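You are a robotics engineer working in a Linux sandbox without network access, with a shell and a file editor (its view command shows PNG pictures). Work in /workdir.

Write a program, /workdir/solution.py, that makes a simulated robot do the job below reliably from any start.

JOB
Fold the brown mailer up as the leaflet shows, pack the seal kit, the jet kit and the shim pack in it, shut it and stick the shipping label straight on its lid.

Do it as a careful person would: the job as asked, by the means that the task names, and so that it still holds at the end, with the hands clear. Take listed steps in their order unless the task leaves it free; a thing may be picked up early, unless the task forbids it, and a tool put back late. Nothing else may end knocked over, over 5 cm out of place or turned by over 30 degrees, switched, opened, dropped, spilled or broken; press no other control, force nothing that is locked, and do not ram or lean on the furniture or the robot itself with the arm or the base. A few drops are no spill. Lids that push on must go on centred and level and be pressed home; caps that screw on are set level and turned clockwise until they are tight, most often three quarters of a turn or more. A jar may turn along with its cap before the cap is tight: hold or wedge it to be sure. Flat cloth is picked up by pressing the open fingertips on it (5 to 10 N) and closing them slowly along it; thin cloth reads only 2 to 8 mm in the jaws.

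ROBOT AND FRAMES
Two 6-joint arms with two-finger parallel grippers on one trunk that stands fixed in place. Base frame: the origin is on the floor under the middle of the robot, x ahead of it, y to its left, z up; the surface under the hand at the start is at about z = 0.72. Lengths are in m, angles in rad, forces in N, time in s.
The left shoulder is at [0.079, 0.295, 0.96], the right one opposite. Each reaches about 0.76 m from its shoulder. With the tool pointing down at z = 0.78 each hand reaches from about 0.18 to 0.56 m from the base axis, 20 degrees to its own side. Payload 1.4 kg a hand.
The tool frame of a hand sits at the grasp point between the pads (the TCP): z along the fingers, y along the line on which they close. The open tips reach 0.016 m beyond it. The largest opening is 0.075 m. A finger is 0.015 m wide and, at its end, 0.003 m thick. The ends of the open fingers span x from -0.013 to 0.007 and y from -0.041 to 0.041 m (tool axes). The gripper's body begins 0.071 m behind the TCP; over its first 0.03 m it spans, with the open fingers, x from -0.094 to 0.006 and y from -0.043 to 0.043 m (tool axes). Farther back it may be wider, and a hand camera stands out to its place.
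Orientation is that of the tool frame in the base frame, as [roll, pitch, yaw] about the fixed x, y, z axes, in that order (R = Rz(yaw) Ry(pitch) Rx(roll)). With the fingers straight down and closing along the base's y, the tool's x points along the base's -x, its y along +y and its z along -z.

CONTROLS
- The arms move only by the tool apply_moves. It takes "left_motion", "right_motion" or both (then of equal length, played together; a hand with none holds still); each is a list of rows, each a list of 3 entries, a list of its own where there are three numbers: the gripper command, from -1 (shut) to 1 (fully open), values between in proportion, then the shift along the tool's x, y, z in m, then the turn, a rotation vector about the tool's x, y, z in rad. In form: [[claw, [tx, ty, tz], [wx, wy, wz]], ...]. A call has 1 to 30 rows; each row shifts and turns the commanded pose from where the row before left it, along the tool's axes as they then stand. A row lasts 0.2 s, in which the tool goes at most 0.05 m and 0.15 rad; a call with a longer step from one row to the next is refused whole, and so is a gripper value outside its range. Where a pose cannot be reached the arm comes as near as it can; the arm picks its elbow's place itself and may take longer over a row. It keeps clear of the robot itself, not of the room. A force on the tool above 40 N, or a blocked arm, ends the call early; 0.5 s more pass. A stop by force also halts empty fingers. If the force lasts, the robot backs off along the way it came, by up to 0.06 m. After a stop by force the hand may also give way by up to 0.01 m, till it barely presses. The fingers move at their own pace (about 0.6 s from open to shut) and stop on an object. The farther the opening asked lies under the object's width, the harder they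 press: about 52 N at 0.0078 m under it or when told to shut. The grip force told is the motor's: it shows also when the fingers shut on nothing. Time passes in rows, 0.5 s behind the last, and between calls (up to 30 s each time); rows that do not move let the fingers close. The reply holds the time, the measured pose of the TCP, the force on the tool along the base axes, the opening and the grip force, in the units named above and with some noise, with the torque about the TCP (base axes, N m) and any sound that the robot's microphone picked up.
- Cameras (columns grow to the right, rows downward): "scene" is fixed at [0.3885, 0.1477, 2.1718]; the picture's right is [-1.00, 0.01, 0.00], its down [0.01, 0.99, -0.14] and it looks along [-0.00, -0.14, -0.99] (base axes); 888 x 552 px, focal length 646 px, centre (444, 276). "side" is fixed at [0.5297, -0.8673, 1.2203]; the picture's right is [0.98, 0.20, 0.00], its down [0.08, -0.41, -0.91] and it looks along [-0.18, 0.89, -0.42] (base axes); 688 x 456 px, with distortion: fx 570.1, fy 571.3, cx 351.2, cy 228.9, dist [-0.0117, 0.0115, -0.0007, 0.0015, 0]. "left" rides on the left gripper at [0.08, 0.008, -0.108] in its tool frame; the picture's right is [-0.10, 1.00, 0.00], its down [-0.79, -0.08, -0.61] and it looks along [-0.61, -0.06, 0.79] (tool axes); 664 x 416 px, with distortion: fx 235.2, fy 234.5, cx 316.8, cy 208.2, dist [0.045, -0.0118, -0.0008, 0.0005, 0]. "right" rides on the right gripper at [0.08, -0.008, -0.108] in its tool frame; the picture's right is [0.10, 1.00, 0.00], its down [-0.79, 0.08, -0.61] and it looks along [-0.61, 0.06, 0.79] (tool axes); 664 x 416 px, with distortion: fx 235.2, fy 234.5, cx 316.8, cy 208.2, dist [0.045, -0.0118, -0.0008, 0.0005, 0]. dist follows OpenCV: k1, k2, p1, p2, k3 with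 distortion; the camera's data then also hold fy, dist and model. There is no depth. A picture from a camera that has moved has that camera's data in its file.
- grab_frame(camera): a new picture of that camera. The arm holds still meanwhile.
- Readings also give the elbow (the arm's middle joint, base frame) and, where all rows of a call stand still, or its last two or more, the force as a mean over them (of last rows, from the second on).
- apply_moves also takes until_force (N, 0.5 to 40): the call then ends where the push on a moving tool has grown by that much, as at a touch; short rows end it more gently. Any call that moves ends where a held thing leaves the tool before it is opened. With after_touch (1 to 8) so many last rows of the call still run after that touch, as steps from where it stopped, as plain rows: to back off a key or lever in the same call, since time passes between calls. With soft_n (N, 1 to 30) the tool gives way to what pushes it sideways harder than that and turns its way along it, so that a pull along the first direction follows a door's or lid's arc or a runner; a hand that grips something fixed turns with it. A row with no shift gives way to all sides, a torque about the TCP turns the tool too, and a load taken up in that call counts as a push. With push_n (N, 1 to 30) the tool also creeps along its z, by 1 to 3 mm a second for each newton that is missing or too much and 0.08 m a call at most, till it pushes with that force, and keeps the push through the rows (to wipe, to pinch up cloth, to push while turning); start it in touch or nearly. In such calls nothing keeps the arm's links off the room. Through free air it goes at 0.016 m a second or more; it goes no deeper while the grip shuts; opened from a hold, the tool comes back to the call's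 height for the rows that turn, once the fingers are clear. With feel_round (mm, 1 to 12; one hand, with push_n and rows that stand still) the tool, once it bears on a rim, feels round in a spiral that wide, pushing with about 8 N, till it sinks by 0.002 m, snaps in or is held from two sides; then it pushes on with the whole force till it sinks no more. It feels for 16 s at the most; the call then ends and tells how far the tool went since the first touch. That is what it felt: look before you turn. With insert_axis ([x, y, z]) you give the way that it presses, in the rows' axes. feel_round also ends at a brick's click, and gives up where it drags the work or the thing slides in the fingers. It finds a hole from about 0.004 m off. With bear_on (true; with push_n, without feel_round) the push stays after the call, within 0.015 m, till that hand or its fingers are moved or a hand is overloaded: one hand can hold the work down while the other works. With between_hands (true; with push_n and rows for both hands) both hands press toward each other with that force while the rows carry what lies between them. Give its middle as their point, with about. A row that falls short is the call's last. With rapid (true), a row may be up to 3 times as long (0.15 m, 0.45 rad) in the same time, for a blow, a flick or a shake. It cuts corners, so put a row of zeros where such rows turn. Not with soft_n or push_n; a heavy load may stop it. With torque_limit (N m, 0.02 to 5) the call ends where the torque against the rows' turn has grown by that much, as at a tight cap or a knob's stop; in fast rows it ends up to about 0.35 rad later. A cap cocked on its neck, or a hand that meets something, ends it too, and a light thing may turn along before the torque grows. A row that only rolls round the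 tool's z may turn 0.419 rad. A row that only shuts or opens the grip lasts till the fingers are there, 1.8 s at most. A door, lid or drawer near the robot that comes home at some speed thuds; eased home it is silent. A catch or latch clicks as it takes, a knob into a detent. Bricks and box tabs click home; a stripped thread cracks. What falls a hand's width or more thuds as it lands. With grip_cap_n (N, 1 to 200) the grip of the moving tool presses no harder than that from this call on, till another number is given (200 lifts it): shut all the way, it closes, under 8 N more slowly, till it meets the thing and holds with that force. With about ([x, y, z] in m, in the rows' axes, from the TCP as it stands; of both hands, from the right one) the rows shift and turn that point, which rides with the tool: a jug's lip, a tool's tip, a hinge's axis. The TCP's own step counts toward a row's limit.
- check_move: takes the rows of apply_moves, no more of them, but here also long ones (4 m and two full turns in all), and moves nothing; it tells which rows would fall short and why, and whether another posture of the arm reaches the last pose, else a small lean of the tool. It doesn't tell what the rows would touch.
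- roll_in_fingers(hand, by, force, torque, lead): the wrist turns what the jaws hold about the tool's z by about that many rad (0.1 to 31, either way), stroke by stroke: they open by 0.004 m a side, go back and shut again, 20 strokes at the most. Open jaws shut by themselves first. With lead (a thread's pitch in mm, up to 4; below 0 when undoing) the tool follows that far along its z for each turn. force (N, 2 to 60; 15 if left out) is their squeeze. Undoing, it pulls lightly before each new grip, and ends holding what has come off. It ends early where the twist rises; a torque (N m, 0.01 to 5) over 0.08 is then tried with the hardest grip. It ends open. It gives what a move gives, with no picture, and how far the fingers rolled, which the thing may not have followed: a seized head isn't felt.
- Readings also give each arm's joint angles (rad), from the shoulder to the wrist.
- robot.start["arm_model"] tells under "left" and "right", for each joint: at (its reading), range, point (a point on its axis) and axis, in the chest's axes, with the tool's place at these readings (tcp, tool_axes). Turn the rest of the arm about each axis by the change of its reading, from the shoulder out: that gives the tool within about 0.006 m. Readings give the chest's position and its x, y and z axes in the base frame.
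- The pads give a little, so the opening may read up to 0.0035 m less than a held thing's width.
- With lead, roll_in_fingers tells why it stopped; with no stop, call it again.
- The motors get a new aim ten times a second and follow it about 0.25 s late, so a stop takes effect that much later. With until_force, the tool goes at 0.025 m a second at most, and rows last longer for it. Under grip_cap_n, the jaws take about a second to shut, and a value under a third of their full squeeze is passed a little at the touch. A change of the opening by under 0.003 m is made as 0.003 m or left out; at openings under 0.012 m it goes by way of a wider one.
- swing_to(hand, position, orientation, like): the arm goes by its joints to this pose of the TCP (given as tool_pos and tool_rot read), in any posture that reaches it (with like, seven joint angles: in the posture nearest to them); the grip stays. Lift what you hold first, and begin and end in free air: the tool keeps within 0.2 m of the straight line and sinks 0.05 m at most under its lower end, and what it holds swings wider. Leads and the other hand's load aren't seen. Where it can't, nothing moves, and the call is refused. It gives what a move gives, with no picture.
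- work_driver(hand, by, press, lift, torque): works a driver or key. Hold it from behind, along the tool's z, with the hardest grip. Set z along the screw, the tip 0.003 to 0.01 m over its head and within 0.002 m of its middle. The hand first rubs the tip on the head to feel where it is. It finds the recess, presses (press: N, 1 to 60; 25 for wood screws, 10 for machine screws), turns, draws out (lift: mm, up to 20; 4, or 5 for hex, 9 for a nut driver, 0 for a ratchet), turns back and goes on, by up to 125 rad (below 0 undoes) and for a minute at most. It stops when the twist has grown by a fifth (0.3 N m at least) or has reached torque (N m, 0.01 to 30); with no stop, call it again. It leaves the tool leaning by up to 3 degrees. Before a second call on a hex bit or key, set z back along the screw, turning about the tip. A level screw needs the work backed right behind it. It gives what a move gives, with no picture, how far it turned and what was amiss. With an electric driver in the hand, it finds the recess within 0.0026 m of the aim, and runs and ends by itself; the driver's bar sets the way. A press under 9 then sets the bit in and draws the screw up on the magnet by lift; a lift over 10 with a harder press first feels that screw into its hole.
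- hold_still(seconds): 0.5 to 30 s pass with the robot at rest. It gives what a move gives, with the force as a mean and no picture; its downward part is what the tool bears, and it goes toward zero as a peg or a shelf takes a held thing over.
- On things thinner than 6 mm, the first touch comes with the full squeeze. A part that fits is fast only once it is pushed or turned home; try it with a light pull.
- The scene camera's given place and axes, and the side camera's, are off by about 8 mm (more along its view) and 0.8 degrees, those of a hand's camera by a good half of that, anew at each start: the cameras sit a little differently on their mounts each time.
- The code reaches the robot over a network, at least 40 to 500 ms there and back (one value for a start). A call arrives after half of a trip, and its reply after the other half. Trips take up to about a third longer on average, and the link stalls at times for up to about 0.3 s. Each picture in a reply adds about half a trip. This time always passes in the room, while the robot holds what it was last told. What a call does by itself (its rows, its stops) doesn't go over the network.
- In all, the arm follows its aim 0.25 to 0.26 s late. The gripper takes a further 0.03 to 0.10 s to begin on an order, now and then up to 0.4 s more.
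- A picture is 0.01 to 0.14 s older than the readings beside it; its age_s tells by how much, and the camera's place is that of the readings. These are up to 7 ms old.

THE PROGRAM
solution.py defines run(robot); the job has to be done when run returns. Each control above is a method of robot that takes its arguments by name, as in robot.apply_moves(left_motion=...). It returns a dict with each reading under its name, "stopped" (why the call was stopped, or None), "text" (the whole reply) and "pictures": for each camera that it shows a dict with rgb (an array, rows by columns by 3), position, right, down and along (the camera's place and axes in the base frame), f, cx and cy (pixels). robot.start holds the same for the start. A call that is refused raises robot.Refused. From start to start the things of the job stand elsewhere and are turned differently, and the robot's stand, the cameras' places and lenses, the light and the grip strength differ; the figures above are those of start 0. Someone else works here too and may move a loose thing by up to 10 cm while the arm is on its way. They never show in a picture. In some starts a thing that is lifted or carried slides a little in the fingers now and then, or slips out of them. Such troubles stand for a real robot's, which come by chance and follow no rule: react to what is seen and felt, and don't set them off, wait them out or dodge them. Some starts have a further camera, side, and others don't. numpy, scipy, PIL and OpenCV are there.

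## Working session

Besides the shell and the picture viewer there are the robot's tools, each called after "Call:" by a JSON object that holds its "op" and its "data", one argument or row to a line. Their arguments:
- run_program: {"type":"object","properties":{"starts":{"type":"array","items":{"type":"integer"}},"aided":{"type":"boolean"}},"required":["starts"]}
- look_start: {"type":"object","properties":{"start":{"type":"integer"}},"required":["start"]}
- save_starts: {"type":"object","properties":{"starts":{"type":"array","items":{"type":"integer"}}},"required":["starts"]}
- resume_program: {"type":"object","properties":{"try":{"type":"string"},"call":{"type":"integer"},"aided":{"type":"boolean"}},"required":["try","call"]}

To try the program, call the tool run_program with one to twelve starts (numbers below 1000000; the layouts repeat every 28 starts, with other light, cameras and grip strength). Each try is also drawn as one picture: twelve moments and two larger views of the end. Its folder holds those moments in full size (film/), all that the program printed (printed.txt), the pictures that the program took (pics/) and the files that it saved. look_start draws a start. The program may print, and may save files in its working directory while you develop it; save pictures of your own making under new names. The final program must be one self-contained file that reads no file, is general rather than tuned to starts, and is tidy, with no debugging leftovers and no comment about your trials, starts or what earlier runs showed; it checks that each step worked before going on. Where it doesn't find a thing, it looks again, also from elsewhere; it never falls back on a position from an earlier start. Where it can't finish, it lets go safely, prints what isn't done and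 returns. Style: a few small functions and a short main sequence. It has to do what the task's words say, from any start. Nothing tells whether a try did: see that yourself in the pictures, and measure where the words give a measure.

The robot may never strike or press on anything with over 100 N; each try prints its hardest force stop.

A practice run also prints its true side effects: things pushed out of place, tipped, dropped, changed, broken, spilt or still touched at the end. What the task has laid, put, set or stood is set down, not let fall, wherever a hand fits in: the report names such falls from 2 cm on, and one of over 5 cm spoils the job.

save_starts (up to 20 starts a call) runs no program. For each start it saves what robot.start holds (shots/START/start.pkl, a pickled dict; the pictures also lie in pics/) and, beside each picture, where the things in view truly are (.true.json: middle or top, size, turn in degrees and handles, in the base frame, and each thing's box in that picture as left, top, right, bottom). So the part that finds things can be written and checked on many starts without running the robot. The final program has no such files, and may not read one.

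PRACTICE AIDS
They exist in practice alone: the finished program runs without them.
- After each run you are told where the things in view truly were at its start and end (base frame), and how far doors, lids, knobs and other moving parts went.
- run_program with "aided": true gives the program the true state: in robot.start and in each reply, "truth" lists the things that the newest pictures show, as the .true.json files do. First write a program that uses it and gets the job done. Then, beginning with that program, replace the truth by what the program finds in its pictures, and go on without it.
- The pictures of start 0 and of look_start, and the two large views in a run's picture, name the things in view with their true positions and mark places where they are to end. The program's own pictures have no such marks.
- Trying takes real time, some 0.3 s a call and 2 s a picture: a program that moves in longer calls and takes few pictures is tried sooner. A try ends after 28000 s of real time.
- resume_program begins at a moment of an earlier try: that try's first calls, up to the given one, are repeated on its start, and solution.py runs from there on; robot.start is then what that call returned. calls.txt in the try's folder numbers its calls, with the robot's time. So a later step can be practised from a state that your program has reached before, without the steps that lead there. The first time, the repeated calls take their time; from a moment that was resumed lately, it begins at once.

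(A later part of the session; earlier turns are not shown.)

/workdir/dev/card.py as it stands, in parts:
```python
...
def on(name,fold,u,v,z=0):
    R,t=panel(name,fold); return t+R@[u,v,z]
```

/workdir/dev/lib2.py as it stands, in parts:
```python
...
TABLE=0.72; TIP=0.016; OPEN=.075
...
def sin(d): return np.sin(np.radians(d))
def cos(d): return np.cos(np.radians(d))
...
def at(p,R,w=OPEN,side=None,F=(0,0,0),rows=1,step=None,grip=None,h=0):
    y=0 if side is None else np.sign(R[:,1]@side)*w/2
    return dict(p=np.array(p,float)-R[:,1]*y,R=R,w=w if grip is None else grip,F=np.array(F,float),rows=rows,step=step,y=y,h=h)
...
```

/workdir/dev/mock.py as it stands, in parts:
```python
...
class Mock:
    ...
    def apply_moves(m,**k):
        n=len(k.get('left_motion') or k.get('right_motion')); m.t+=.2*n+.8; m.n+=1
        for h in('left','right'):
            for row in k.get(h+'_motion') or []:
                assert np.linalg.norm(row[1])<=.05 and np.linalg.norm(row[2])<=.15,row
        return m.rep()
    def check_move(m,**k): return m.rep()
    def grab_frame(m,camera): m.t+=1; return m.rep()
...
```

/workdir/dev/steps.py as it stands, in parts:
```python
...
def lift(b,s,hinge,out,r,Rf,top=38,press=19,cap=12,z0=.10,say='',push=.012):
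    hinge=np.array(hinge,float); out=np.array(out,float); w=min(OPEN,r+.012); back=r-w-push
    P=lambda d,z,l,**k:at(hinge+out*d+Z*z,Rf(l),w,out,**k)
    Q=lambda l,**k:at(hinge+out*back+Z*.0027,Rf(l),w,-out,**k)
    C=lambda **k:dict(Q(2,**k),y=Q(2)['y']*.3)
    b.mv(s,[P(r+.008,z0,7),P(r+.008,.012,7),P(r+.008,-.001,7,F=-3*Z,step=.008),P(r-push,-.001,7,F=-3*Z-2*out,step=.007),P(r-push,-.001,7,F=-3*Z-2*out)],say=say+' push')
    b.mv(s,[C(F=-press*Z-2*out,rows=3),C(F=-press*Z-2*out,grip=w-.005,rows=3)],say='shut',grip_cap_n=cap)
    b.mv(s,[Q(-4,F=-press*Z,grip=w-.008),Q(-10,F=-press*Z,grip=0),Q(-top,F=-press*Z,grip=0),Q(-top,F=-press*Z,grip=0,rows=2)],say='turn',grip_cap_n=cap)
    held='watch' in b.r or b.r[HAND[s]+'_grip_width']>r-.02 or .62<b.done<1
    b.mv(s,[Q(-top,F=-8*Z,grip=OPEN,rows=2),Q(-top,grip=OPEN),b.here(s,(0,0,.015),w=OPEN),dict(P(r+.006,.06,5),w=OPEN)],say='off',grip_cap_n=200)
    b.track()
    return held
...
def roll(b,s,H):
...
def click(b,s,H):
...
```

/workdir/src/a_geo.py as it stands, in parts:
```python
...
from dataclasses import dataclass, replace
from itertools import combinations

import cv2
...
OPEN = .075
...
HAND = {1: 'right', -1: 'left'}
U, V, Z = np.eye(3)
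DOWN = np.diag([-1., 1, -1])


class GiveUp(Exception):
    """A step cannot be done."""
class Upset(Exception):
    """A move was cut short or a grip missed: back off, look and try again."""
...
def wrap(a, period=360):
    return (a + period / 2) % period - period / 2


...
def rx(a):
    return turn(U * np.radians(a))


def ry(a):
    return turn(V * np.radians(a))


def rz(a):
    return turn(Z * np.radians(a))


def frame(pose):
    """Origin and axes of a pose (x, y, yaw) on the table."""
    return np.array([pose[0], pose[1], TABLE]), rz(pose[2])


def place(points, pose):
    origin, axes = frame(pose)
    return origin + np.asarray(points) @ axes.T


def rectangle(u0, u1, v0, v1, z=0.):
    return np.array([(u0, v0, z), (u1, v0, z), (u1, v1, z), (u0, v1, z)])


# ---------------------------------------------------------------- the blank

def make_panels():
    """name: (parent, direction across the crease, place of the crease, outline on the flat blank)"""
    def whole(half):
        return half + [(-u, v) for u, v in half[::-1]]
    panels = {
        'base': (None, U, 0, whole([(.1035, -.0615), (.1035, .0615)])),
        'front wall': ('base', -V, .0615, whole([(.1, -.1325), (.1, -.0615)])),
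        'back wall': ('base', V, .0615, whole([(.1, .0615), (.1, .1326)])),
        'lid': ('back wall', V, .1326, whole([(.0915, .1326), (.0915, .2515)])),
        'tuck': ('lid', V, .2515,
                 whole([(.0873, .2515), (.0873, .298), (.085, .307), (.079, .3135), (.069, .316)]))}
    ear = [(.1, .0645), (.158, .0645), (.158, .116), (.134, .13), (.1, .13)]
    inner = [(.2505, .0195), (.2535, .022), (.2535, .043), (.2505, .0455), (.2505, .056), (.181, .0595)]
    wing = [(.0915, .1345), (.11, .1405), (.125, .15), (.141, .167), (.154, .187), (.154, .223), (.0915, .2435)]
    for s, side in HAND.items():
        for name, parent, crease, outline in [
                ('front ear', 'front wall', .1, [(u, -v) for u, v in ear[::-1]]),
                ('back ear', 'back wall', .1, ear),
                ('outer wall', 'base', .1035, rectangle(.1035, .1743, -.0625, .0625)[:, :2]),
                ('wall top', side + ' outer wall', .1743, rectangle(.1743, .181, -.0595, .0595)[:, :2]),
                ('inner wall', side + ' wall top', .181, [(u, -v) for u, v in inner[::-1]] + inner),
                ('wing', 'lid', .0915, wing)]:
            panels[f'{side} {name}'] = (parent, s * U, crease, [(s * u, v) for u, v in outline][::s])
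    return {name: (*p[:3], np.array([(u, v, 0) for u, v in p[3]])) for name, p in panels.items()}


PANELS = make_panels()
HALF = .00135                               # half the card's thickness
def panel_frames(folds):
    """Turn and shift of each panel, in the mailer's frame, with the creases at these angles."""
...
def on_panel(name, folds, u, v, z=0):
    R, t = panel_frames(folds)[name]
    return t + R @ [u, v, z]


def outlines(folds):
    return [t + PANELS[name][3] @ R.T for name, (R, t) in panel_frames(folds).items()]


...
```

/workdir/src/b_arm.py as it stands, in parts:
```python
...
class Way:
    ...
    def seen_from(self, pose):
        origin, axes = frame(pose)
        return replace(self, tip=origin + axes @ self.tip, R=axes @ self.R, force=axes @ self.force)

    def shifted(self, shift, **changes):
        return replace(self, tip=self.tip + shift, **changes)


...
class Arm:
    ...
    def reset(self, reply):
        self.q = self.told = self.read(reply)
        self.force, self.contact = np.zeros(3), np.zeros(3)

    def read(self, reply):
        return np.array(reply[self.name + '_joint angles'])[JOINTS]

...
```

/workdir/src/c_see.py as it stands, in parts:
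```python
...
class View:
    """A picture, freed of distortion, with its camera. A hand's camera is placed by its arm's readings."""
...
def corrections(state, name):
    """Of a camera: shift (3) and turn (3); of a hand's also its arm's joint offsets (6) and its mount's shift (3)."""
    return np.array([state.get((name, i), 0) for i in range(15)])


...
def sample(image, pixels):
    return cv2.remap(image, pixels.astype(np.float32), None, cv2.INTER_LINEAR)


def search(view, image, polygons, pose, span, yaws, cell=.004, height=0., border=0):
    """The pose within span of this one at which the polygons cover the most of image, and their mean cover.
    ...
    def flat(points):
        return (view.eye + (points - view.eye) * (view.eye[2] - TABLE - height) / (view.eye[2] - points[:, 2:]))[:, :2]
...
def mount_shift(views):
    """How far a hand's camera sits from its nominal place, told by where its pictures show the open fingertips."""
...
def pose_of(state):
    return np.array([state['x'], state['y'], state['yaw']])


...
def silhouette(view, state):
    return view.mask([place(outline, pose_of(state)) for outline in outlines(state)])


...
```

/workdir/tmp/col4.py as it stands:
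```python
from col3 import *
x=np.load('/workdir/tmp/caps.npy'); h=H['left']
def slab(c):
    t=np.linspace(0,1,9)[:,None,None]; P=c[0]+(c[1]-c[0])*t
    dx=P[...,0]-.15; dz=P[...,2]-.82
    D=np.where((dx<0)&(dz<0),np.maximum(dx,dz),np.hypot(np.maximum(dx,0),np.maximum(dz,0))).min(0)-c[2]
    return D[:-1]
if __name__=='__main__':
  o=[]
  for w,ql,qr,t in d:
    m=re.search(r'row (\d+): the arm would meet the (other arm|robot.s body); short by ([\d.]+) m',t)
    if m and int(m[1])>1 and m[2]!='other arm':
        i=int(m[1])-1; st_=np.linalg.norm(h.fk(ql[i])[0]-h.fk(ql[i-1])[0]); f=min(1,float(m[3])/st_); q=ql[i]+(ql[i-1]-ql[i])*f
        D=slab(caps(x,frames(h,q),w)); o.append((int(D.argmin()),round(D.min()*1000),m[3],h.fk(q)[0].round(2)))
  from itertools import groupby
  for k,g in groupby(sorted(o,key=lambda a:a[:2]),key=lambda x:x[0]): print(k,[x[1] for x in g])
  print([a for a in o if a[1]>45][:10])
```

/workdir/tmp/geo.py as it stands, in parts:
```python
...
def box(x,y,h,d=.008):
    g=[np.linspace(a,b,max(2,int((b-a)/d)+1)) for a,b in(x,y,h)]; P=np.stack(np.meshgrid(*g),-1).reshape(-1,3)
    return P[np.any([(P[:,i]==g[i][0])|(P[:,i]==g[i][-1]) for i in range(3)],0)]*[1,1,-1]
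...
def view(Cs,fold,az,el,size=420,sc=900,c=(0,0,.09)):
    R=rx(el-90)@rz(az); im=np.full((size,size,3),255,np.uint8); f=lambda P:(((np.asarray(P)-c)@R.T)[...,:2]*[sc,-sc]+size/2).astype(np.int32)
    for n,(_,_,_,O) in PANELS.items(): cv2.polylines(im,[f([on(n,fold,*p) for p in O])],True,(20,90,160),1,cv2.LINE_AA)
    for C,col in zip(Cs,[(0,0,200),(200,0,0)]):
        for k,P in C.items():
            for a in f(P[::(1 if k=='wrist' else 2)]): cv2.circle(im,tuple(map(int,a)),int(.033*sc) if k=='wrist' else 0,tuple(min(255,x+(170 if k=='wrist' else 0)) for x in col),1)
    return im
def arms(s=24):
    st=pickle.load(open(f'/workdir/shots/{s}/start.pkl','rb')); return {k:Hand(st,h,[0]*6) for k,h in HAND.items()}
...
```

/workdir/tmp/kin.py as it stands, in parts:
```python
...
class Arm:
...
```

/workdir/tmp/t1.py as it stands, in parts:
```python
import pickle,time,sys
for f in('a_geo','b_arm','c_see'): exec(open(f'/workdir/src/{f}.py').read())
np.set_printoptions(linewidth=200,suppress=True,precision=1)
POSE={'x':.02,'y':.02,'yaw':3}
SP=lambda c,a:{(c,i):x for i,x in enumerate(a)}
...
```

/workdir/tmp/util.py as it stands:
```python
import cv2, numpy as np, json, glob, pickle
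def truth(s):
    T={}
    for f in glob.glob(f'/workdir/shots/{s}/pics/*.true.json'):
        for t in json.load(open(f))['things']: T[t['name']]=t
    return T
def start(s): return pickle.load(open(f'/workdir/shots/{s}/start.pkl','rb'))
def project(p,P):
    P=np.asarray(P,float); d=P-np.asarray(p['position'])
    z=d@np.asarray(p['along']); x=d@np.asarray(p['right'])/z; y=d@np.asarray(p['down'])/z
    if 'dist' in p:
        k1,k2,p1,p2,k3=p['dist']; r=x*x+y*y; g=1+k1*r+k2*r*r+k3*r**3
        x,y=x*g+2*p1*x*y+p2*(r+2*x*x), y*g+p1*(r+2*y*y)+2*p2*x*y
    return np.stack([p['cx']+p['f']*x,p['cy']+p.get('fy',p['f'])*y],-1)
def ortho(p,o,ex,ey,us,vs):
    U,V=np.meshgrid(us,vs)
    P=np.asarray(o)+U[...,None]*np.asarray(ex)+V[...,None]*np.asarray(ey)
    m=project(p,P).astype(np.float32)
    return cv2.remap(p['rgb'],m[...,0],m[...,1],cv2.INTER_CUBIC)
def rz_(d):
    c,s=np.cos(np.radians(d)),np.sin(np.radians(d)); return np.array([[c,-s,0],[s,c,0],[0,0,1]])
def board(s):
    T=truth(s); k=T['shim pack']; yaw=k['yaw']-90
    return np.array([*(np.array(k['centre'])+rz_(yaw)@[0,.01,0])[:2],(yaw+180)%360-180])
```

```bash
cd /workdir; cat > src/d_find.py <<'E'
# ---------------------------------------------------------------- the other things

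def block(length, width, z0, z1, v=0.):
    """The top and the sides of a block whose length lies along its own x."""
    low, top = (rectangle(-length / 2, length / 2, v - width / 2, v + width / 2, z) for z in (z0, z1))
    return [top] + [np.array([low[i - 1], low[i], top[i], top[i - 1]]) for i in range(4)]


KITS = {'seal kit': (.09, .052), 'jet kit': (.085, .05), 'shim pack': (.075, .045)}     # length, width
KIT_HEIGHT, PLANK, RAIL = .016, .012, .059
BOARD = block(.24, .13, 0, PLANK) + block(.24, .012, 0, .028, RAIL)
FEEDER = rectangle(-.022, .097, -.06, .06)  # seen from the label, whose x points into the feeder
FEEDER_TOP = .075


def colour(view, thing):
    """How much each pixel looks like that thing, from 0 to 1."""
    green_blue = np.log((view.rgb[..., 1] + 10) / (view.rgb[..., 2] + 10))
    light = view.rgb.min(-1) / np.median(view.rgb[..., 1][view.tint < -.12])
    return np.clip({'jet kit': (view.tint - .45) * 5, 'seal kit': (-.4 - view.tint) * 7,
                    'shim pack': np.minimum(green_blue - view.tint - .45, view.tint + .2) * 5,
                    'label': np.minimum((light - 1.15) * 4, (.32 - np.abs(green_blue)) * 10)}[thing], 0, 1)


def locate(view, image, polygons, near, span, yaws, height, border=2):
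    """A coarse and then a fine search. Gives the pose and its mean cover."""
    pose, _ = search(view, image, polygons, near, span, yaws, .004, height, border)
    return search(view, image, polygons, pose, .008, pose[2] + np.arange(-6, 6.1), .001, height, 2 * border)


def find_kit(view, kit, near, span, floor=PLANK):
    shape = block(*KITS[kit], floor, floor + KIT_HEIGHT)
    pose, cover = locate(view, colour(view, kit), shape, near, span, np.arange(-90, 90, 6), floor + KIT_HEIGHT)
    return pose if cover > .3 else None


def find_board(view, near, span):
    wood = np.where(colour(view, 'seal kit') > .5, 1, view.card)
    pose, cover = locate(view, wood, BOARD, near, span, near[2] + np.arange(-40, 41, 4), PLANK)
    return pose if cover > .55 else None


def find_label(view, near, span, height=FEEDER_TOP):
    shape = [rectangle(-.045, .045, -.03, .03, height)]
    pose, cover = locate(view, colour(view, 'label'), shape, near, span, np.arange(-90, 90, 6), height, 4)
    return pose if cover > .5 else None


def table_outline(views):
    """The convex outline of the green top."""
    steps = np.arange(-1, 1, .005)
    grid = np.stack(np.broadcast_arrays(steps + .5, steps[:, None], TABLE), -1)
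    green = np.max([sample(view.tint, view.project(grid)) < -.14 for view in views], 0).astype(np.uint8)
    _, parts, stats, _ = cv2.connectedComponentsWithStats(cv2.morphologyEx(green, cv2.MORPH_OPEN, np.ones((5, 5))))
    return cv2.convexHull(grid[(parts > 0) & (stats[parts, cv2.CC_STAT_AREA] > 600)][:, :2].astype(np.float32))


E
cd tmp; sed -i "s/'c_see')/'c_see','d_find')/" t1.py; cat > t10.py <<'E'
from t1 import *
from util import start,truth,board
t=time.time()
for s in range(28):
    st=start(s); b=board(s); T=truth(s); v=View(st['pictures']['scene'],'scene').aim({})
    pose,c=search(v,v.card,outlines({}),(.36,-.05,0),.25,np.arange(-180,0,3),.005,border=3)
    m=T['brown mailer']; S={'x':m['centre'][0],'y':m['centre'][1],'yaw':m['yaw']}
    S0,n=fit([v],dict(zip(('x','y','yaw'),pose)),POSE,(5,3)); d=pose_of(S0)-pose_of(S)
    S={**S,('scene',0):-d[0],('scene',1):-d[1]}; S,n=fit([v],S,SP('scene',[.01]*3+[.8]*3),(5,3,3)); v.aim(S); o=[]
    E=lambda p,q,per=180:'--' if p is None else '%d,%d,%d'%tuple(np.round([*(p[:2]-q[:2])*1000,wrap(p[2]-q[2],per)]))
    for k in KITS: o.append(E(find_kit(v,k,(.5,.3,0),.3),np.r_[T[k]['centre'][:2],T[k]['yaw']]))
    o.append(E(find_board(v,b+[.02,-.02,9],.05),b,360)); k='shipping label'
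    o.append(E(find_label(v,(.5,-.38,0),.25),np.r_[T[k]['centre'][:2],T[k]['yaw']+90]))
    H=table_outline([v])[:,0]; print(s,'%.2f'%c,*o,'table',(H.min(0)*100).round(),(H.max(0)*100).round())
print(time.time()-t)
E
python3 t10.py
```

```text
0 0.93 -- -3,-2,1 -- -2,0,1 -1,2,1 table [ 16. -66.] [136.  52.]
1 0.87 -5,0,1 -3,-1,0 -4,0,0 -4,0,0 3,3,0 table [ 26. -56.] [113.  62.]
2 0.81 -5,-1,0 -5,-1,0 -5,-2,0 -4,-2,0 2,2,-1 table [ 21. -72.] [107.  48.]
3 0.94 1,-2,0 -- 0,-2,2 0,0,-1 269,177,-15 table [ 14. -66.] [150.  52.]
4 0.91 3,-4,0 2,-3,0 2,-3,-1 3,-3,0 -3,1,0 table [ 21. -72.] [150.  48.]
5 0.95 -1,-2,0 -1,-1,-1 -1,-2,0 -1,-2,0 0,2,-1 table [ 11. -67.] [92. 52.]
6 0.82 3,-2,0 2,-2,0 3,-3,0 3,-2,0 -1,0,1 table [ 22. -62.] [108.  58.]
7 1.08 -3,-3,-3 0,-1,-2 -1,-2,-1 -1,-1,0 1,2,2 table [ 21. -57.] [112.  62.]
8 0.78 1,-2,-1 2,-2,0 1,-2,-1 1,-2,0 -1,1,-1 table [ 16. -67.] [96. 52.]
9 0.98 2,-1,-1 3,-1,0 3,-1,-3 3,-1,-1 22,-114,-38 table [ 11. -72.] [93. 48.]
10 0.67 -2,-3,0 -1,-1,0 -1,-1,0 -1,-1,0 2,3,0 table [ 16. -66.] [96. 52.]
11 0.89 -3,0,0 -3,0,1 -3,0,-1 -2,-1,0 1,2,-1 table [ 26. -67.] [150.  53.]
12 0.89 3,0,0 3,-2,0 3,-1,0 3,-1,0 -2,2,-1 table [ 26. -76.] [150.  42.]
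13 0.86 -3,0,0 -2,-1,0 -- -- 3,1,1 table [ 16. -62.] [106.  58.]
14 0.83 -3,-1,1 -2,0,1 -2,0,-1 -2,0,0 1,1,0 table [ 21. -77.] [101.  42.]
15 0.77 -- -3,-3,5 -- -- 0,2,0 table [ 16. -62.] [104.  56.]
16 0.72 -- 3,-1,-1 3,-2,1 -- 0,-2,-1 table [ 11. -77.] [92. 42.]
17 0.73 1,-1,0 -- 3,-7,-3 -- 1,-3,-1 table [ 12. -62.] [91. 58.]
18 1.05 -- -- -- -- 1,2,1 table [ 26. -72.] [107.  48.]
19 0.71 -1,-5,-1 1,-4,0 1,-4,0 1,-4,-1 -2,0,-2 table [ 16. -72.] [91. 47.]
20 0.85 -4,0,1 -3,0,0 -4,0,2 -4,-1,0 2,3,-1 table [ 21. -72.] [100.  48.]
21 0.86 1,-3,0 0,-3,-1 1,-2,-1 0,-2,0 -1,0,0 table [ 16. -62.] [96. 57.]
22 0.70 -2,-2,0 -3,-2,1 -2,-1,-1 -3,-2,1 0,1,1 table [ 21. -76.] [101.  42.]
23 0.71 2,-2,0 1,-2,0 2,-2,2 2,-2,0 197,350,64 table [ 12. -76.] [150.  42.]
24 1.11 1,0,-1 0,-2,0 1,-1,0 0,-1,0 -2,0,0 table [ 16. -62.] [96. 58.]
25 0.89 0,-2,1 -2,-3,0 -1,-2,-1 -1,-3,1 -1,1,-2 table [ 16. -56.] [150.  62.]
26 0.90 13,4,0 5,-3,0 4,-3,-3 4,-2,0 -3,0,-2 table [ 16. -72.] [100.  48.]
27 0.88 3,-1,-1 2,-2,0 2,-2,0 2,-2,-1 -4,1,0 table [ 21. -72.] [102.  48.]
13.148198127746582
```

```bash
cd /workdir; python3 - <<'E'
s=open('src/d_find.py').read()
s=s.replace('''    steps = np.arange(-1, 1, .005)
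    grid = np.stack(np.broadcast_arrays(steps + .5, steps[:, None], TABLE), -1)
''','''    grid = np.stack(np.broadcast_arrays(np.arange(.05, .8, .005), np.arange(-.9, .9, .005)[:, None], TABLE), -1)
''')
s+='''def work_line(label):
    """The y on which to fold, so that the flat blank and the right hand clear the feeder."""
    rim = place(np.linspace(FEEDER, np.roll(FEEDER, 1, 0), 8).reshape(-1, 3), label)
    return np.clip((rim[:, 1] - np.maximum(rim[:, 0] - .5, 0)).max() + .31, -.04, .05)


def parking(board, line, table):
    """The nearest pose at which the board is on the table, clear of the folding, and has its kits within reach."""
    def fault(pose):
        x, y, _ = place(np.linspace(BOARD[0], np.roll(BOARD[0], 1, 0), 6).reshape(-1, 3), pose).T
        kits = place([(u, -.01, 0) for u in (-.08, 0, .08)], pose)[:, :2] - [.06, .3]
        radius = np.linalg.norm(kits, axis=1)
        reach = .475 + .1 * np.abs(kits @ [-sin(pose[2]), cos(pose[2])]) / radius
        inset = min(cv2.pointPolygonTest(table, corner[:2], True) for corner in place(BOARD[0], pose))
        return np.maximum([np.minimum(line + .3 - y, .5 - x).max(), (line + .2 - y).max(), (radius - reach).max(),
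                           .2 + .1 * abs(sin(pose[2])) - kits[:, 0].min(), -.02 - inset,
                           (x.max() - .61) * (pose != board).any()], 0).sum()
    moves = np.mgrid[-.22:.07:.02, -.04:.25:.02, -60:61:15].reshape(3, -1).T.round(3)
    return board + min(moves, key=lambda move: 20 * fault(board + move) + np.linalg.norm(move * [1, 1, .002]))


'''
open('src/d_find.py','w').write(s)
E
cd tmp; cat > t11.py <<'E'
from t1 import *
from util import start,truth,board,ortho
ims=[]
for s in range(28):
    st=start(s); b=board(s); T=truth(s); v=View(st['pictures']['scene'],'scene').aim({})
    m=T['brown mailer']; S={'x':m['centre'][0],'y':m['centre'][1],'yaw':m['yaw']}
    pose,c=search(v,v.card,outlines({}),pose_of(S),.05,[S['yaw']],.005,border=3); d=pose-pose_of(S)
    S={**S,('scene',0):-d[0],('scene',1):-d[1]}; S,n=fit([v],S,SP('scene',[.01]*3+[.8]*3),(5,3,3)); v.aim(S)
    k='shipping label'; L=np.r_[T[k]['centre'][:2],T[k]['yaw']+90]; y0=work_line(L); H=table_outline([v]); t=time.time(); p=parking(b,y0,H)
    g=np.stack(np.broadcast_arrays(.78-np.arange(0,.68,.004)[:,None],.66-np.arange(0,1.2,.004),TABLE),-1)
    im=np.ascontiguousarray(sample(v.rgb,v.project(g)).clip(0,255).astype(np.uint8)[...,::-1])
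    def D(P,c): cv2.polylines(im,[np.c_[(.66-P[:,1])/.004,(.78-P[:,0])/.004].astype(np.int32)],True,c)
    D(place(BOARD[0],p),(0,0,255)); D(place(BOARD[5],p),(0,0,255)); D(H[:,0],(255,0,0)); D(place(FEEDER,L),(255,0,255))
    for o in outlines({}): D(place(o,(.3,y0,-90)),(0,255,255))
    r=place([0,RAIL,0],b)[:2]-[.06,.3]
    cv2.putText(im,str(s),(3,14),0,.5,(255,255,0),2); ims.append(im); print(s,'y0 %.2f'%y0,((p-b)*[100,100,1]).round(),'rail r %.2f ang %d'%(np.linalg.norm(r),wrap(b[2]-np.degrees(np.arctan2(r[1],r[0])),180)),end=' | ' if s%2==0 else '\n')
print(time.time()-t)
cv2.imwrite('a.png',np.vstack([np.hstack(ims[i:i+4]) for i in range(0,28,4)]))
E
python3 t11.py
```

```text
0 y0 0.02 [ 2. 10. 30.] rail r 0.42 ang -69 | 1 y0 0.03 [-12.   0.   0.] rail r 0.56 ang -26
2 y0 -0.04 [-14.   8.   0.] rail r 0.53 ang -17 | 3 y0 0.04 [ 6. 12. 60.] rail r 0.25 ang 84
4 y0 -0.04 [-12.  10.  60.] rail r 0.48 ang -69 | 5 y0 -0.03 [-4.  2. 15.] rail r 0.39 ang -59
6 y0 0.05 [ -6.   4. -30.] rail r 0.48 ang 28 | 7 y0 0.05 [-12.   0. -30.] rail r 0.52 ang 9
8 y0 -0.02 [-4.  8. 30.] rail r 0.49 ang -55 | 9 y0 -0.02 [ 6. 10. 15.] rail r 0.45 ang -67
10 y0 -0.01 [  0.   4. -15.] rail r 0.38 ang 2 | 11 y0 -0.04 [-8.  0.  0.] rail r 0.48 ang -10
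12 y0 -0.04 [ -8.  14. -30.] rail r 0.54 ang 34 | 13 y0 0.05 [  0.   4. -15.] rail r 0.42 ang -15
14 y0 -0.04 [-12.  14.  60.] rail r 0.50 ang -55 | 15 y0 0.05 [ 0.  8. 30.] rail r 0.45 ang -62
16 y0 -0.04 [ 2. 20. 30.] rail r 0.35 ang -7 | 17 y0 0.02 [-2. 16. 30.] rail r 0.50 ang -75
18 y0 -0.04 [ -2.   6. -60.] rail r 0.46 ang 4 | 19 y0 -0.02 [-2.  8.  0.] rail r 0.44 ang -27
20 y0 -0.04 [-2.  6. 60.] rail r 0.37 ang 78 | 21 y0 0.02 [ -4.   6. -15.] rail r 0.46 ang 8
22 y0 -0.04 [-16.  14. -15.] rail r 0.59 ang 30 | 23 y0 -0.04 [ 2. 10. 45.] rail r 0.36 ang -32
24 y0 0.03 [-4.  2.  0.] rail r 0.45 ang -13 | 25 y0 0.05 [0. 4. 0.] rail r 0.39 ang -30
26 y0 -0.04 [-4.  6. 30.] rail r 0.49 ang -52 | 27 y0 -0.04 [-4. 12. 30.] rail r 0.42 ang -32
0.16301226615905762
```

View /workdir/tmp/a.png

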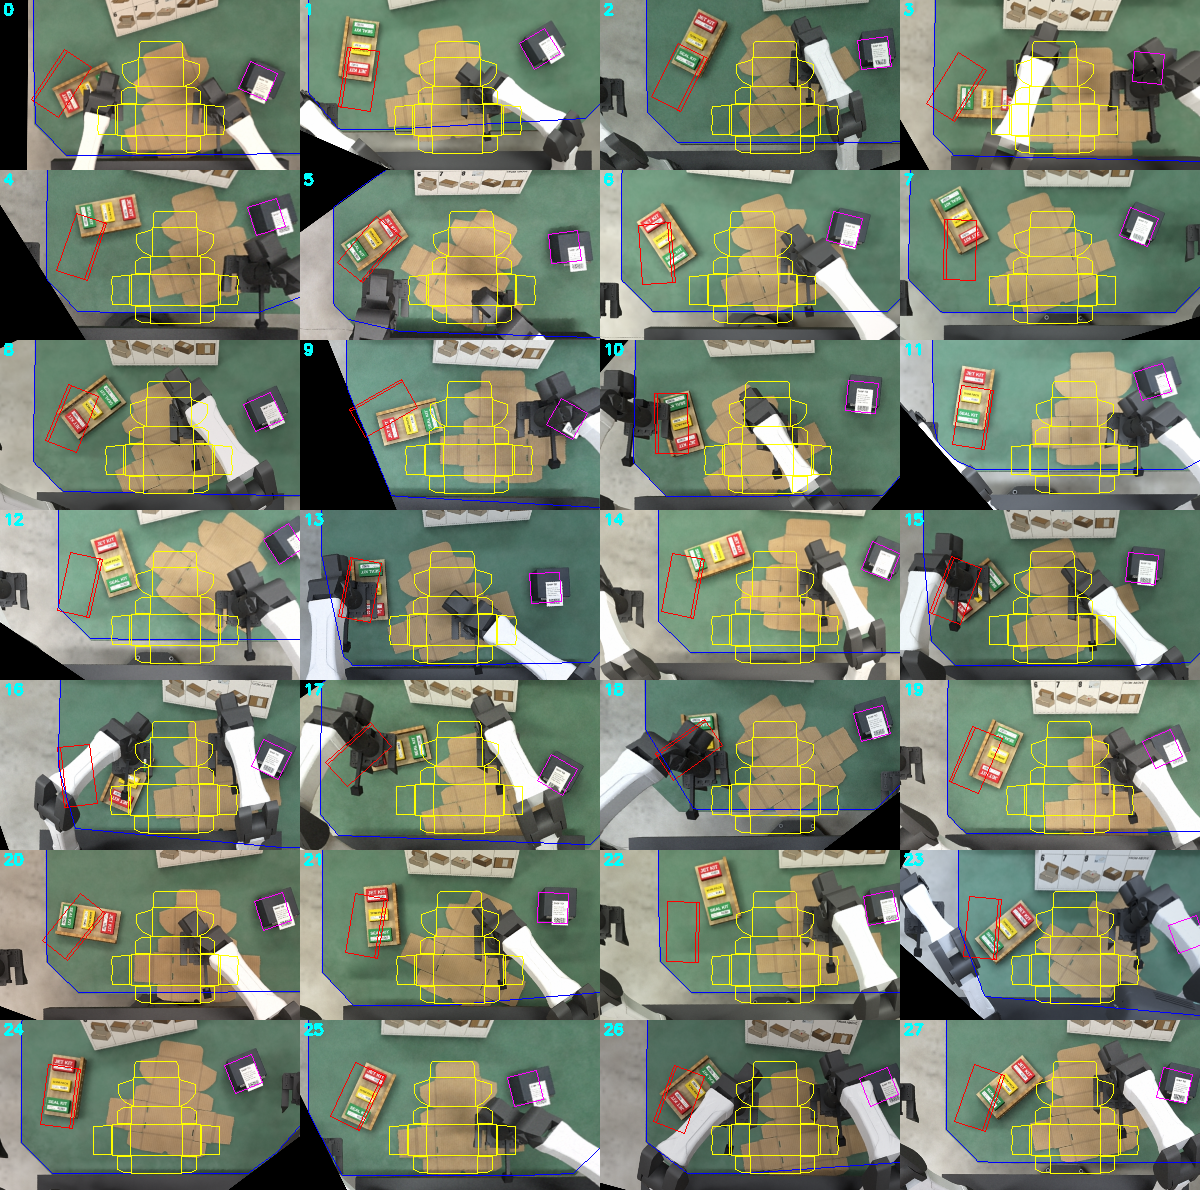

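```bash
cd /workdir; python3 - <<'E'
s=open('src/d_find.py').read()
i=s.index('def work_line('); j=s.index('def parking(')
s=s[:i]+'''def rim_of(outline, pose):
    return place(np.linspace(outline, np.roll(outline, 1, 0), 7).reshape(-1, 3), pose).T[:2]


def feeder_side(label):
    """The y up to which the feeder is in the way of the folding."""
    x, y = rim_of(FEEDER, label)
    return (y - np.maximum(x - .5, 0)).max()


'''+s[j:]
s=s.replace("x, y, _ = place(np.linspace(BOARD[0], np.roll(BOARD[0], 1, 0), 6).reshape(-1, 3), pose).T","x, y = rim_of(BOARD[0], pose)")
s=s.replace("[:, :2] - [.06, .3]","[:, :2] - shoulder(-1)")
open('src/d_find.py','w').write(s)
s=open('src/a_geo.py').read()
s=s.replace("from itertools import combinations\n","")
s=s.replace('''DOWN = np.diag([-1., 1, -1])
''','''DOWN = np.diag([-1., 1, -1])
WORLD = (0, 0, 0)
SQUARE = -90                                # the mailer's yaw when its front faces the robot
''')
s=s.replace('''# ---------------------------------------------------------------- the blank
''','''def shoulder(s):
    return np.array([.06, -s * .3])


def across(s, out=0, front=0):
    """The jaws close along u and the hand's back points along v. It leans out to its own side and to the front."""
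    return ry(s * out) @ rx(front) @ rz(90) @ DOWN


def along(s, out=0, front=0, yaw=0):
    """The jaws close along v and the hand's back points to the middle, less yaw."""
    return rx(front) @ ry(s * out) @ rz(90 + s * (90 - yaw)) @ DOWN


def heading(direction, lean, tilt=0):
    """The hand's back and its fingers' lean point in that direction; tilt leans it to the right of that."""
    return rz(direction - 90) @ across(1, tilt, lean)


def level(pitch):
    """The fingers point along x, this far below the level, one above the other."""
    return ry(pitch - 90) @ rz(90) @ DOWN


# ---------------------------------------------------------------- the blank
''')
open('src/a_geo.py','w').write(s)
E
cat > src/e_bot.py <<'E'
# ---------------------------------------------------------------- the robot

POSE_SPREAD = {'x': .02, 'y': .02, 'yaw': 4}


def spread_of(name, sigmas):
    return {(name, i): sigma for i, sigma in enumerate(sigmas)}


def angles(name, low, high):
    return [{name: angle} for angle in range(low, high + 1, 5)]


class Bot:
    """The robot, and what it knows: state holds the mailer's pose, its creases' angles and the cameras' corrections."""

    def __init__(self, robot):
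        self.robot, self.reply = robot, robot.start
        self.arms = {s: Arm(robot.start, name) for s, name in HAND.items()}
        self.state = {'x': .33, 'y': 0, 'yaw': SQUARE, **dict.fromkeys(PANELS, 0)}
        self.things = {}                    # the poses of the board, the kits and the label
        self.table = self.line = self.board_home = None

    @property
    def pose(self):
        return pose_of(self.state)

    def go(self, ways, poses=(), **options):
        """Move the hands through their waypoints together. These are in the mailer's frame, or in the hand's of poses."""
        plans = {s: self.arms[s].plan([way.seen_from(dict(poses).get(s, self.pose)) for way in ways[s]]) for s in ways}
        n = max(map(len, plans.values()))
        plans = {s: plan + plan[-1:] * (n - len(plan)) for s, plan in plans.items()}
        for i in range(0, n, 30):
            rows = {HAND[s] + '_motion': self.arms[s].rows(plan[i:i + 30]) for s, plan in plans.items()}
            self.reply = self.robot.apply_moves(**rows, **options)
            if self.reply['stopped'] or 'short' in self.reply['text']:
                for arm in self.arms.values():
                    arm.reset(self.reply)
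                raise Upset(self.reply['stopped'] or 'a move fell short')

    def move(self, s, ways, pose=None, cap=None):
        """Move one hand; cap limits its squeeze from here on."""
        self.go({s: ways}, {} if pose is None else {s: pose}, **({'grip_cap_n': cap} if cap else {}))

    def can(self, s, ways, pose):
        """Whether the hand could go through these waypoints."""
        arm = self.arms[s]
        try:
            plan = arm.plan([way.seen_from(pose) for way in ways])
        except Upset:
            return False
        commands = [arm.told] + [row[1] for row in plan[::-(len(plan) // 30 + 1)][::-1]]
        rows = [[2 * arm.gap / OPEN - 1] + [part.tolist() for part in arm.step(*pair)] for pair in zip(commands, commands[1:])]
        return 'short' not in self.robot.check_move(**{HAND[s] + '_motion': rows})['text']

    def width(self, s):
        return self.reply[HAND[s] + '_grip_width']

    def here(self, s, shift=(0, 0, 0), pose=None, **options):
        """A waypoint where the hand was last sent, without its push."""
        arm, (origin, axes) = self.arms[s], frame(self.pose if pose is None else pose)
        tip, R = arm.tip(arm.q)
        return at(axes.T @ (tip - origin) + shift, axes.T @ R, **{'gap': arm.gap, **options})

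    def rise(self, s, z=.14, pose=None):
        """Waypoints that ease the hand's push and lift it to at least this height."""
        here = self.here(s, pose=pose, rows=2)
        return [here] * bool(self.arms[s].force.any()) + [here.shifted(Z * max(z - here.tip[2], 0), rows=1)]

    def back_off(self):
        """Let go of everything and lift both hands."""
        for s in HAND:
            gap = min(max(self.width(s) + .012, .025), OPEN)
            try:
                self.move(s, [self.here(s, rows=3), self.here(s, gap=gap, rows=3), self.here(s, .03 * Z, gap=gap, pace=.015)], cap=200)
                self.move(s, self.rise(s, .17))
            except Upset:
                pass

    def view(self, s=None):
        """A new picture from that hand's camera, or from the scene camera."""
        name, arm = HAND.get(s, 'scene'), self.arms.get(s)
        picture = self.robot.grab_frame(camera=name)['pictures'][name]
        return View(picture, name, arm, arm and arm.read(self.reply)).aim(self.state)

    def look(self, *choices, sides=(1, -1)):
        """Stand back and measure the mailer's pose, and the creases in choices (each a list of ways they may stand)."""
        for u, v, z, span in (.22, 0, .17, .12), (.26, -.04, .24, .25):
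            spots = {s: at((s * u, v, z), along(s, 35), .05) for s in sides}
            self.go({s: self.rise(s, .15) + [spot, replace(spot, rows=2)] for s, spot in spots.items()})
            state = track([self.view()] + [self.view(s) for s in sides], self.state, choices, span)
            if state:
                self.state = state
                return
        raise GiveUp('the mailer is not to be seen')

    def until(self, done, act, choices, what, tries=3):
        """Act and look, till the look shows that it is done."""
        for _ in range(tries):
            if done():
                return
            try:
                act()
            except Upset:
                self.back_off()
            self.look(*choices)
        if not done():
            raise GiveUp(what)


def track(views, state, choices, span):
    """The state that fits these pictures, the first of them the scene camera's; None if the mailer isn't in them."""
    pose = pose_of(state)
    pose, cover = search(views[0], views[0].card, outlines(state), pose, span, pose[2] + np.arange(-30, 31, 3), border=3)
    loose = {key: sigma for view in views for key, sigma in spread_of(view.name, [.0007] * 3 + [.15] * 3).items()}
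    new, _ = fit(views, {**state, **dict(zip(POSE_SPREAD, pose))}, POSE_SPREAD, (12, 8, 5))
    for choice in choices:
        new = max(({**new, **folds} for folds in choice), key=lambda guess: likeness(views, guess, state))
    creases = {name: 8 for choice in choices for name in choice[0]}
    new, agreeing = fit(views, new, {**POSE_SPREAD, **loose, **creases}, (8, 5, 3, 3))
    return {key: state[key] if key in loose else new[key] for key in state} if cover > .25 and sum(agreeing) > 40 else None


def likeness(views, state, expected):
    """How much card, less how much table, the model's silhouettes cover; a near tie goes to what was expected."""
    return sum((view.card * silhouette(view, state)).sum() for view in views) - .3 * sum(abs(state[k] - expected[k]) for k in PANELS)


E
cat > src/f_prepare.py <<'E'
# ---------------------------------------------------------------- making ready

def calibrate(bot):
    """Find the blank, and from pictures of it learn where the cameras and the fingertips truly are."""
    views = []
    for u, v, z, R in [(.25, 0, .17, lambda s: along(s, 20)), (.15, 0, .11, lambda s: across(s, 0, 35)),
                       (.18, .12, .12, lambda s: across(s, 0, 20)), (.14, .12, .2, lambda s: along(s, 35, 0, 45)),
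                       (.14, .05, .22, lambda s: along(s, 40, 30))]:
        centre = (np.clip(bot.state['x'], .33, .38), np.clip(bot.state['y'], -.08, .02), SQUARE)
        bot.go({s: [at((s * u, v, z), R(s)), at((s * u, v, z), R(s), rows=2)] for s in HAND}, dict.fromkeys(HAND, centre))
        if not views:
            views.append(bot.view())
            pose, _ = search(views[0], views[0].card, outlines({}), (.4, -.05, 0), .3, np.arange(-180, 180, 3), .005, border=3)
            bot.state.update(zip(POSE_SPREAD, pose))
        views += [bot.view(s) for s in HAND]
    state, spread = bot.state, {**POSE_SPREAD, **spread_of('scene', [.01] * 3 + [.8] * 3)}
    for name in HAND.values():
        mount = mount_shift([view for view in views if view.name == name])
        state.update(spread_of(name, [0] * 7 + [-1, .9, 0, 0, 0, *mount]))
        spread.update(spread_of(name, [.004, .004, .002, .4, .4, .4, .6, .4, .5, 2, 2, 4]))
    bot.state, agreeing = fit(views, state, spread, (30, 30, 20, 12, 8, 5, 3, 3))
    for arm in bot.arms.values():
        fix = corrections(bot.state, arm.name)
        arm.shift, arm.offset = fix[:3], np.radians(fix[6:12])
    bot.table = table_outline([view.aim(bot.state) for view in views[:1]])
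    return min(agreeing) > 25


def survey(bot, *names):
    """Find these things from above, with the arms out of the way; what is hidden is sought with the arms elsewhere."""
    missing = list(names)
    for x, u in (.26, .11), (.22, .48), (.33, .25):
        spots = {s: at((s * u, 0, .25), across(s, 10, 10), .05) for s in HAND}
        centre = (x, 0, SQUARE)
        bot.go({s: bot.rise(s, .17, centre) + [spot, spot] for s, spot in spots.items()}, dict.fromkeys(HAND, centre))
        view = bot.view()
        for name in list(missing):
            if name == 'label':
                pose = find_label(view, (.5, -.38, 0), .25)
            elif name == 'board':
                pose = board_under_kits(view) if bot.board_home is None else find_board(view, bot.things[name], .2)
            else:
                pose = find_kit(view, name, (.45, .2, 0), .4)
            if pose is not None:
                bot.things[name] = pose
                missing.remove(name)
        if not missing:
            return view
    raise GiveUp(f'the {missing[0]} is not to be seen')


def size_up(bot):
    if not (calibrate(bot) or calibrate(bot)):
        raise GiveUp('the blank is not to be seen')
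    bot.table = cv2.convexHull(np.vstack([bot.table, table_outline([survey(bot, 'label', 'board')])]))
    bot.line = np.clip(feeder_side(bot.things['label']) + .31, -.04, .09)


def near(pose, target, distance, angle):
    return np.linalg.norm(pose[:2] - target[:2]) < distance and abs(wrap(pose[2] - target[2])) < angle


def path(pose, target, n=6):
    return np.linspace(pose, [*target[:2], pose[2] + wrap(target[2] - pose[2])], n)


def rail_grip(pose, end, sign, z=.017, gap=0, **options):
    """The left hand at the board's rail, towards that end of it, leaning as far as its reach asks."""
    tip = place((end * .04, RAIL, z), pose) - TABLE * Z
    ray, direction = tip[:2] - shoulder(-1), pose[2] + 90 - sign * 90
    lean = np.interp(np.linalg.norm(ray), [.4, .56], [6, 35])
    ahead = ray @ [cos(direction), sin(direction)] / np.linalg.norm(ray)
    return at(tip, heading(direction, lean * np.clip(3 * ahead, -.5, 1)), gap, **options)


def slide_board(bot, target):
    """Take the board by its rail and slide it there."""
    def ways(end, sign):
        poses = path(bot.things['board'], target)
        over, down = (rail_grip(poses[0], end, sign, z, .036, pace=pace) for z, pace in ((.11, .035), (.017, .015)))
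        return [[over, replace(over, rows=2)], [down, replace(down, rows=3), replace(down, gap=0, rows=5)],
                [rail_grip(pose, end, sign, pace=.015) for pose in [*poses, poses[-1], poses[-1]]],
                [rail_grip(poses[-1], end, sign, z, .036, rows=3) for z in (.017, .12)]]

    def radius(end):
        return np.linalg.norm(rail_grip(bot.things['board'], end, 1).tip[:2] - shoulder(-1))

    outward = 1 if cos(path(bot.things['board'], target, 3)[1, 2] + 10) > 0 else -1
    options = [(end, sign) for sign in (outward, -outward) for end in sorted((1, -1), key=radius)]
    bot.move(-1, bot.rise(-1))
    option = next((option for option in options if bot.can(-1, sum(ways(*option), []), WORLD)), None)
    if option is None:
        raise GiveUp('the board is out of reach')
    bot.move(-1, ways(*option)[0], WORLD)
    seen = find_board(bot.view(-1), bot.things['board'], .03)
    if seen is None or not near(seen, bot.things['board'], .015, 6):
        raise Upset('the board is not where it was')
    bot.things['board'] = seen
    _, grip, slide, leave = ways(*option)
    bot.move(-1, grip, WORLD, cap=30)
    if not .006 < bot.width(-1) < .018:
        raise Upset('missed the rail')
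    if bot.board_home is None:
        bot.board_home = seen
    bot.things['board'] = target
    bot.move(-1, slide, WORLD)
    bot.move(-1, leave, WORLD, cap=200)


def bring_board(bot, target, distance, angle):
    for tries_left in range(4, -1, -1):
        if near(bot.things['board'], target, distance, angle):
            return
        if not tries_left:
            raise GiveUp('the board does not move')
        try:
            slide_board(bot, target)
        except Upset:
            bot.back_off()
        survey(bot, 'board')


def park_board(bot):
    bring_board(bot, parking(bot.things['board'], bot.line, bot.table), .018, 8)
    bot.look()


def put_board_back(bot):
    if bot.board_home is not None:
        survey(bot, 'board')
        bring_board(bot, bot.board_home, .02, 10)


def drag(bot, target):
    """Press two closed grippers on the blank and slide it there."""
    def stance(s, pose, z=.003, **options):
        tip = place((*points[s], z), pose) - TABLE * Z
        out, front = np.interp(s * tip[1], [-.05, .15], [10, 25]), np.interp(tip[0], [.3, .52], [0, 28])
        return at(tip, rz(SQUARE) @ across(s, out, front), 0, **options)

    poses = path(bot.pose, target, 4)
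    if bot.state['back wall'] > 5:
        points = {s: (s * .145, 0) for s in HAND}
    else:
        points = {s: (rz(-poses[0, 2]) @ (max(.04, .31 - poses[0, 0]), -s * .11, 0))[:2] for s in HAND}
    ways = {s: bot.rise(s, .12, WORLD) + [stance(s, poses[0], .1), stance(s, poses[0], .015), stance(s, poses[0], pace=.01),
                                          stance(s, poses[0], force=-5 * Z)] for s in HAND}
    bot.go(ways, dict.fromkeys(HAND, WORLD))
    for s in HAND:
        way = stance(s, poses[-1]).tip - stance(s, poses[0]).tip
        force = -5 * Z + 2.5 * way / (np.linalg.norm(way) + .002)
        ways[s] = [stance(s, pose, force=force, rows=3, pace=.015) for pose in [*poses[1:], poses[-1]]]
    bot.state.update(zip(POSE_SPREAD, poses[-1]))
    bot.go(ways, dict.fromkeys(HAND, WORLD))


def bring_blank(bot, x, slack=.012):
    target = np.array([x, bot.line, SQUARE])
    bot.until(lambda: near(bot.pose, target, slack, 250 * slack), lambda: drag(bot, target), [], 'the blank does not move', 5)


def table_front(bot):
    return bot.table[:, 0, 0].min()


E
python3 - <<'E'
s=open('/workdir/src/d_find.py').read()
s=s.replace('''def find_label(''','''def board_under_kits(view):
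    """The kits lie in a row on the board; seen from the jet kit towards the seal kit, the rail is on the left."""
    kits = [find_kit(view, kit, (.5, .3, 0), .3) for kit in KITS]
    if any(kit is None for kit in kits):
        return None
    row = kits[0] - kits[1]
    return find_board(view, np.array([*np.median(kits, 0)[:2], np.degrees(np.arctan2(row[1], row[0]))]), .08)


def find_label(''')
open('/workdir/src/d_find.py','w').write(s)
E
cat > src/g_fold.py <<'E'
# ---------------------------------------------------------------- folding

def press(bot, s, u, v, R, gap, force):
    """Hold the blank down with the fingertips."""
    bot.move(s, bot.rise(s, .12) + [at((u, v, .12), R, gap), at((u, v, .018), R, gap), at((u, v, .003), R, gap, pace=.01),
                                    at((u, v, .003), R, gap, force=-force * Z)])


def straddle(bot, s, hinge, out, length, lean, top, cap=12):
    """Raise a flap that lies flat: one finger bears on its crease, the other grips its edge, and the hand tips over."""
    gap, push = min(OPEN, length + .012), .012

    def outer(d, z, angle=7, **options):
        return at(hinge + out * d + Z * z, lean(angle), gap, out, **options)

    def inner(angle, **options):
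        return at(hinge + out * (length - gap - push) + Z * .0027, lean(angle), gap, -out, **options)

    pushed = outer(length - push, -.001, force=-3 * Z - 2 * out, pace=.007)
    bot.move(s, bot.rise(s, .1) + [outer(length + .008, .08), outer(length + .008, .012),
                                   outer(length + .008, -.001, force=-3 * Z, pace=.008), pushed, pushed])
    seated = inner(2, force=-19 * Z - 2 * out, rows=3)
    seated.contact *= .3
    try:
        bot.move(s, [seated, replace(seated, gap=gap - .005)], cap=cap)
        tipped = inner(-top, force=-19 * Z, grip=0)
        bot.move(s, [inner(-4, force=-19 * Z, grip=gap - .008), inner(-10, force=-19 * Z, grip=0), tipped, replace(tipped, rows=2)])
        bot.move(s, [inner(-top, force=-8 * Z, grip=OPEN, rows=2), inner(-top, grip=OPEN)], cap=200)
    except Upset:
        bot.move(s, [bot.here(s, gap=OPEN, rows=2)], cap=200)
    bot.move(s, [bot.here(s, .015 * Z), outer(length + .006, .06, 5, grip=OPEN)])


def bend_inner_wall(bot, s):
    name = HAND[s] + ' inner wall'

    def act():
        straddle(bot, s, np.array([s * .181, 0, 0]), s * U, .0695 * cos(bot.state[name] * .8),
                 lambda a: across(s, a, max(0, -a) * .3), 36)
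        bot.state[name] += 11

    bot.until(lambda: bot.state[name] > 17, act, [angles(name, 0, 60)], f'the {name} does not lift', 5)


def fold_over(bot, s, hinge, out, length, lean):
    """Get a finger under a lifted ear, and sweep the ear right over and flat."""
    def finger(d, z, angle, gap=OPEN, **options):
        return at(hinge + out * d + Z * z, lean(angle), gap, out, **options)

    def push(a):
        return 3.2 * (Z * cos(a) - out * sin(a))

    def arc(a, angle=10, gap=.038, share=1., **options):
        r = length - .022
        return finger(r * cos(a) + HALF * sin(a), HALF + r * sin(a) - HALF * cos(a), angle, gap, force=share * push(a), **options)

    bot.move(s, [finger(length + .008, .1, 25), finger(length + .008, .03, 25), finger(length + .006, .005, 30),
                 finger(length - .016, .006, 30, pace=.012, force=.5 * push(60)),
                 finger(length * cos(40) - .013, length * sin(40) - .018, 30, pace=.012, force=.8 * push(50)),
                 arc(60, 25, .05, pace=.012), arc(85, 15, pace=.015, rows=2)])
    bot.move(s, [arc(a) for a in (100, 115, 130)])
    bot.move(s, [arc(145), arc(160), arc(178, share=1.8, rows=4)])
    bot.move(s, [arc(165, share=.5, rows=2), arc(140, share=.3), finger(-.022, .1, 10, .038)])


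def fold_back_ear(bot, s):
    name, hinge = HAND[s] + ' back ear', np.array([s * .1, .09, 0])

    def act():
        if bot.state[name] < 9:
            straddle(bot, s, hinge, s * U, .058, lambda a: across(s, a, max(0, -a) * .4), 40, 10)
            bot.state[name] += 12
        else:
            press(bot, -s, -s * .06, .06, along(-s, 22), OPEN, 20)
            fold_over(bot, s, hinge, s * U, .058, lambda a: across(s, a, max(0, a - 5) * .8))
            bot.state[name] = 92

    bot.until(lambda: bot.state[name] > 72, act, [angles(name, 0, 130)], f'the {name} does not fold', 6)


def ear_grip(s, wall, front, gap=0, down=0, inward=0, **options):
    """The hand at a back ear, with the back wall at that angle."""
    tip = np.array([s * .099, .0615, HALF]) + .054 * (V * cos(wall + 45) + Z * sin(wall + 45))
    return at(tip, across(s, 0, front), gap, force=-down * Z - s * inward * U, **options)


def take_ear(bot, s, wall, front, aside=0):
    opened = ear_grip(s, wall, front, .06).shifted(s * aside * U)
    over = opened.shifted(.05 * Z - .01 * V, R=across(s, 0, front + 8))
    bot.move(s, bot.rise(s) + [over.shifted(.02 * Z), over, opened, replace(opened, rows=2), ear_grip(s, wall, front, rows=4)], cap=200)
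    if not .001 < bot.width(s) < .006:
        raise Upset('missed the ear')


def turn_wall(s, start, end, front):
    return [ear_grip(s, a, front + a - start + 4 * min(1, (a - start) / 10), down=4) for a in np.linspace(start, end, 6)]


def leave_ear(bot, s):
    bot.move(s, [bot.here(s, gap=.03, rows=3), bot.here(s, (s * .01, -.03, .05), gap=.03)])


def crease_back_wall(bot):
    """Stand the back wall up by its ears, hand over hand, so that it stays part of the way up."""
    def act():
        take_ear(bot, 1, bot.state['back wall'], 0)
        bot.move(1, turn_wall(1, bot.state['back wall'], 48, 0))
        bot.state['back wall'] = 46
        take_ear(bot, -1, 46, 4, .012)
        leave_ear(bot, 1)
        bot.move(-1, turn_wall(-1, 46, 90, 4))
        bot.move(1, bot.rise(1) + [at((.2, .02, .14), across(1, 15, 15), .06)])
        bot.move(-1, [ear_grip(-1, a, a - 42, down=4) for a in (80, 70, 60, 50)])
        leave_ear(bot, -1)
        bot.state['back wall'] = 39

    choices = [angles('back wall', 0, 70)] + [angles(side + ' back ear', 60, 120) for side in HAND.values()]
    bot.until(lambda: bot.state['back wall'] > 27, act, choices, 'the back wall does not rise')


def pinch(name, folds, u, v, toward, back, gap=0, z=0, **options):
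    """The jaws about a panel at (u, v) of the flat blank; the fingers point toward, the hand's back points back."""
    R, t = panel_frames(folds)[name]
    return at(t + R @ [u, v, z], R @ np.c_[-back, np.cross(back, toward), toward], gap, **options)


def overfold_front_wall(bot):
    """Pinch the lifted front wall, turn it inwards and press it down on the base, so that it springs back to upright."""
    def grip(a, gap=0, lag=0, shift=0, **options):
        way = pinch('front wall', {'front wall': a}, .03, -.1175, V * cos(15) - U * sin(15), -U * cos(15) - V * sin(15))
        return at(way.tip + shift * V, rx(lag) @ way.R, gap, -V * sin(a) - Z * cos(a), **options)

    def bear(a, lean, force, gap=.032, **options):
        return at(on_panel('front wall', {'front wall': a}, .03, -.1175, -HALF), rx(41 - lean) @ grip(131).R, gap, -V,
                  force=-force * Z + V * min(force, 10) * .4 * sin(a), **options)

    start = max(bot.state['front wall'], 58)
    if bot.state['front wall'] < 50:
        bot.move(1, bot.rise(1) + [at((.03, v, z), grip(58).R, .05, -V, pace=pace)
                                   for v, z, pace in ((-.15, .06, .035), (-.136, .013, .02), (-.118, .011, .008))])
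        bot.move(1, [grip(a, lag=a - 58, rows=2) for a in (30, 45, 58)] + [grip(58, rows=2, force=-4 * Z)])
    else:
        opened = replace(grip(start), gap=.04)
        bot.move(1, bot.rise(1) + [opened.shifted(.05 * Z), opened, replace(opened, rows=3), grip(start, rows=4)])
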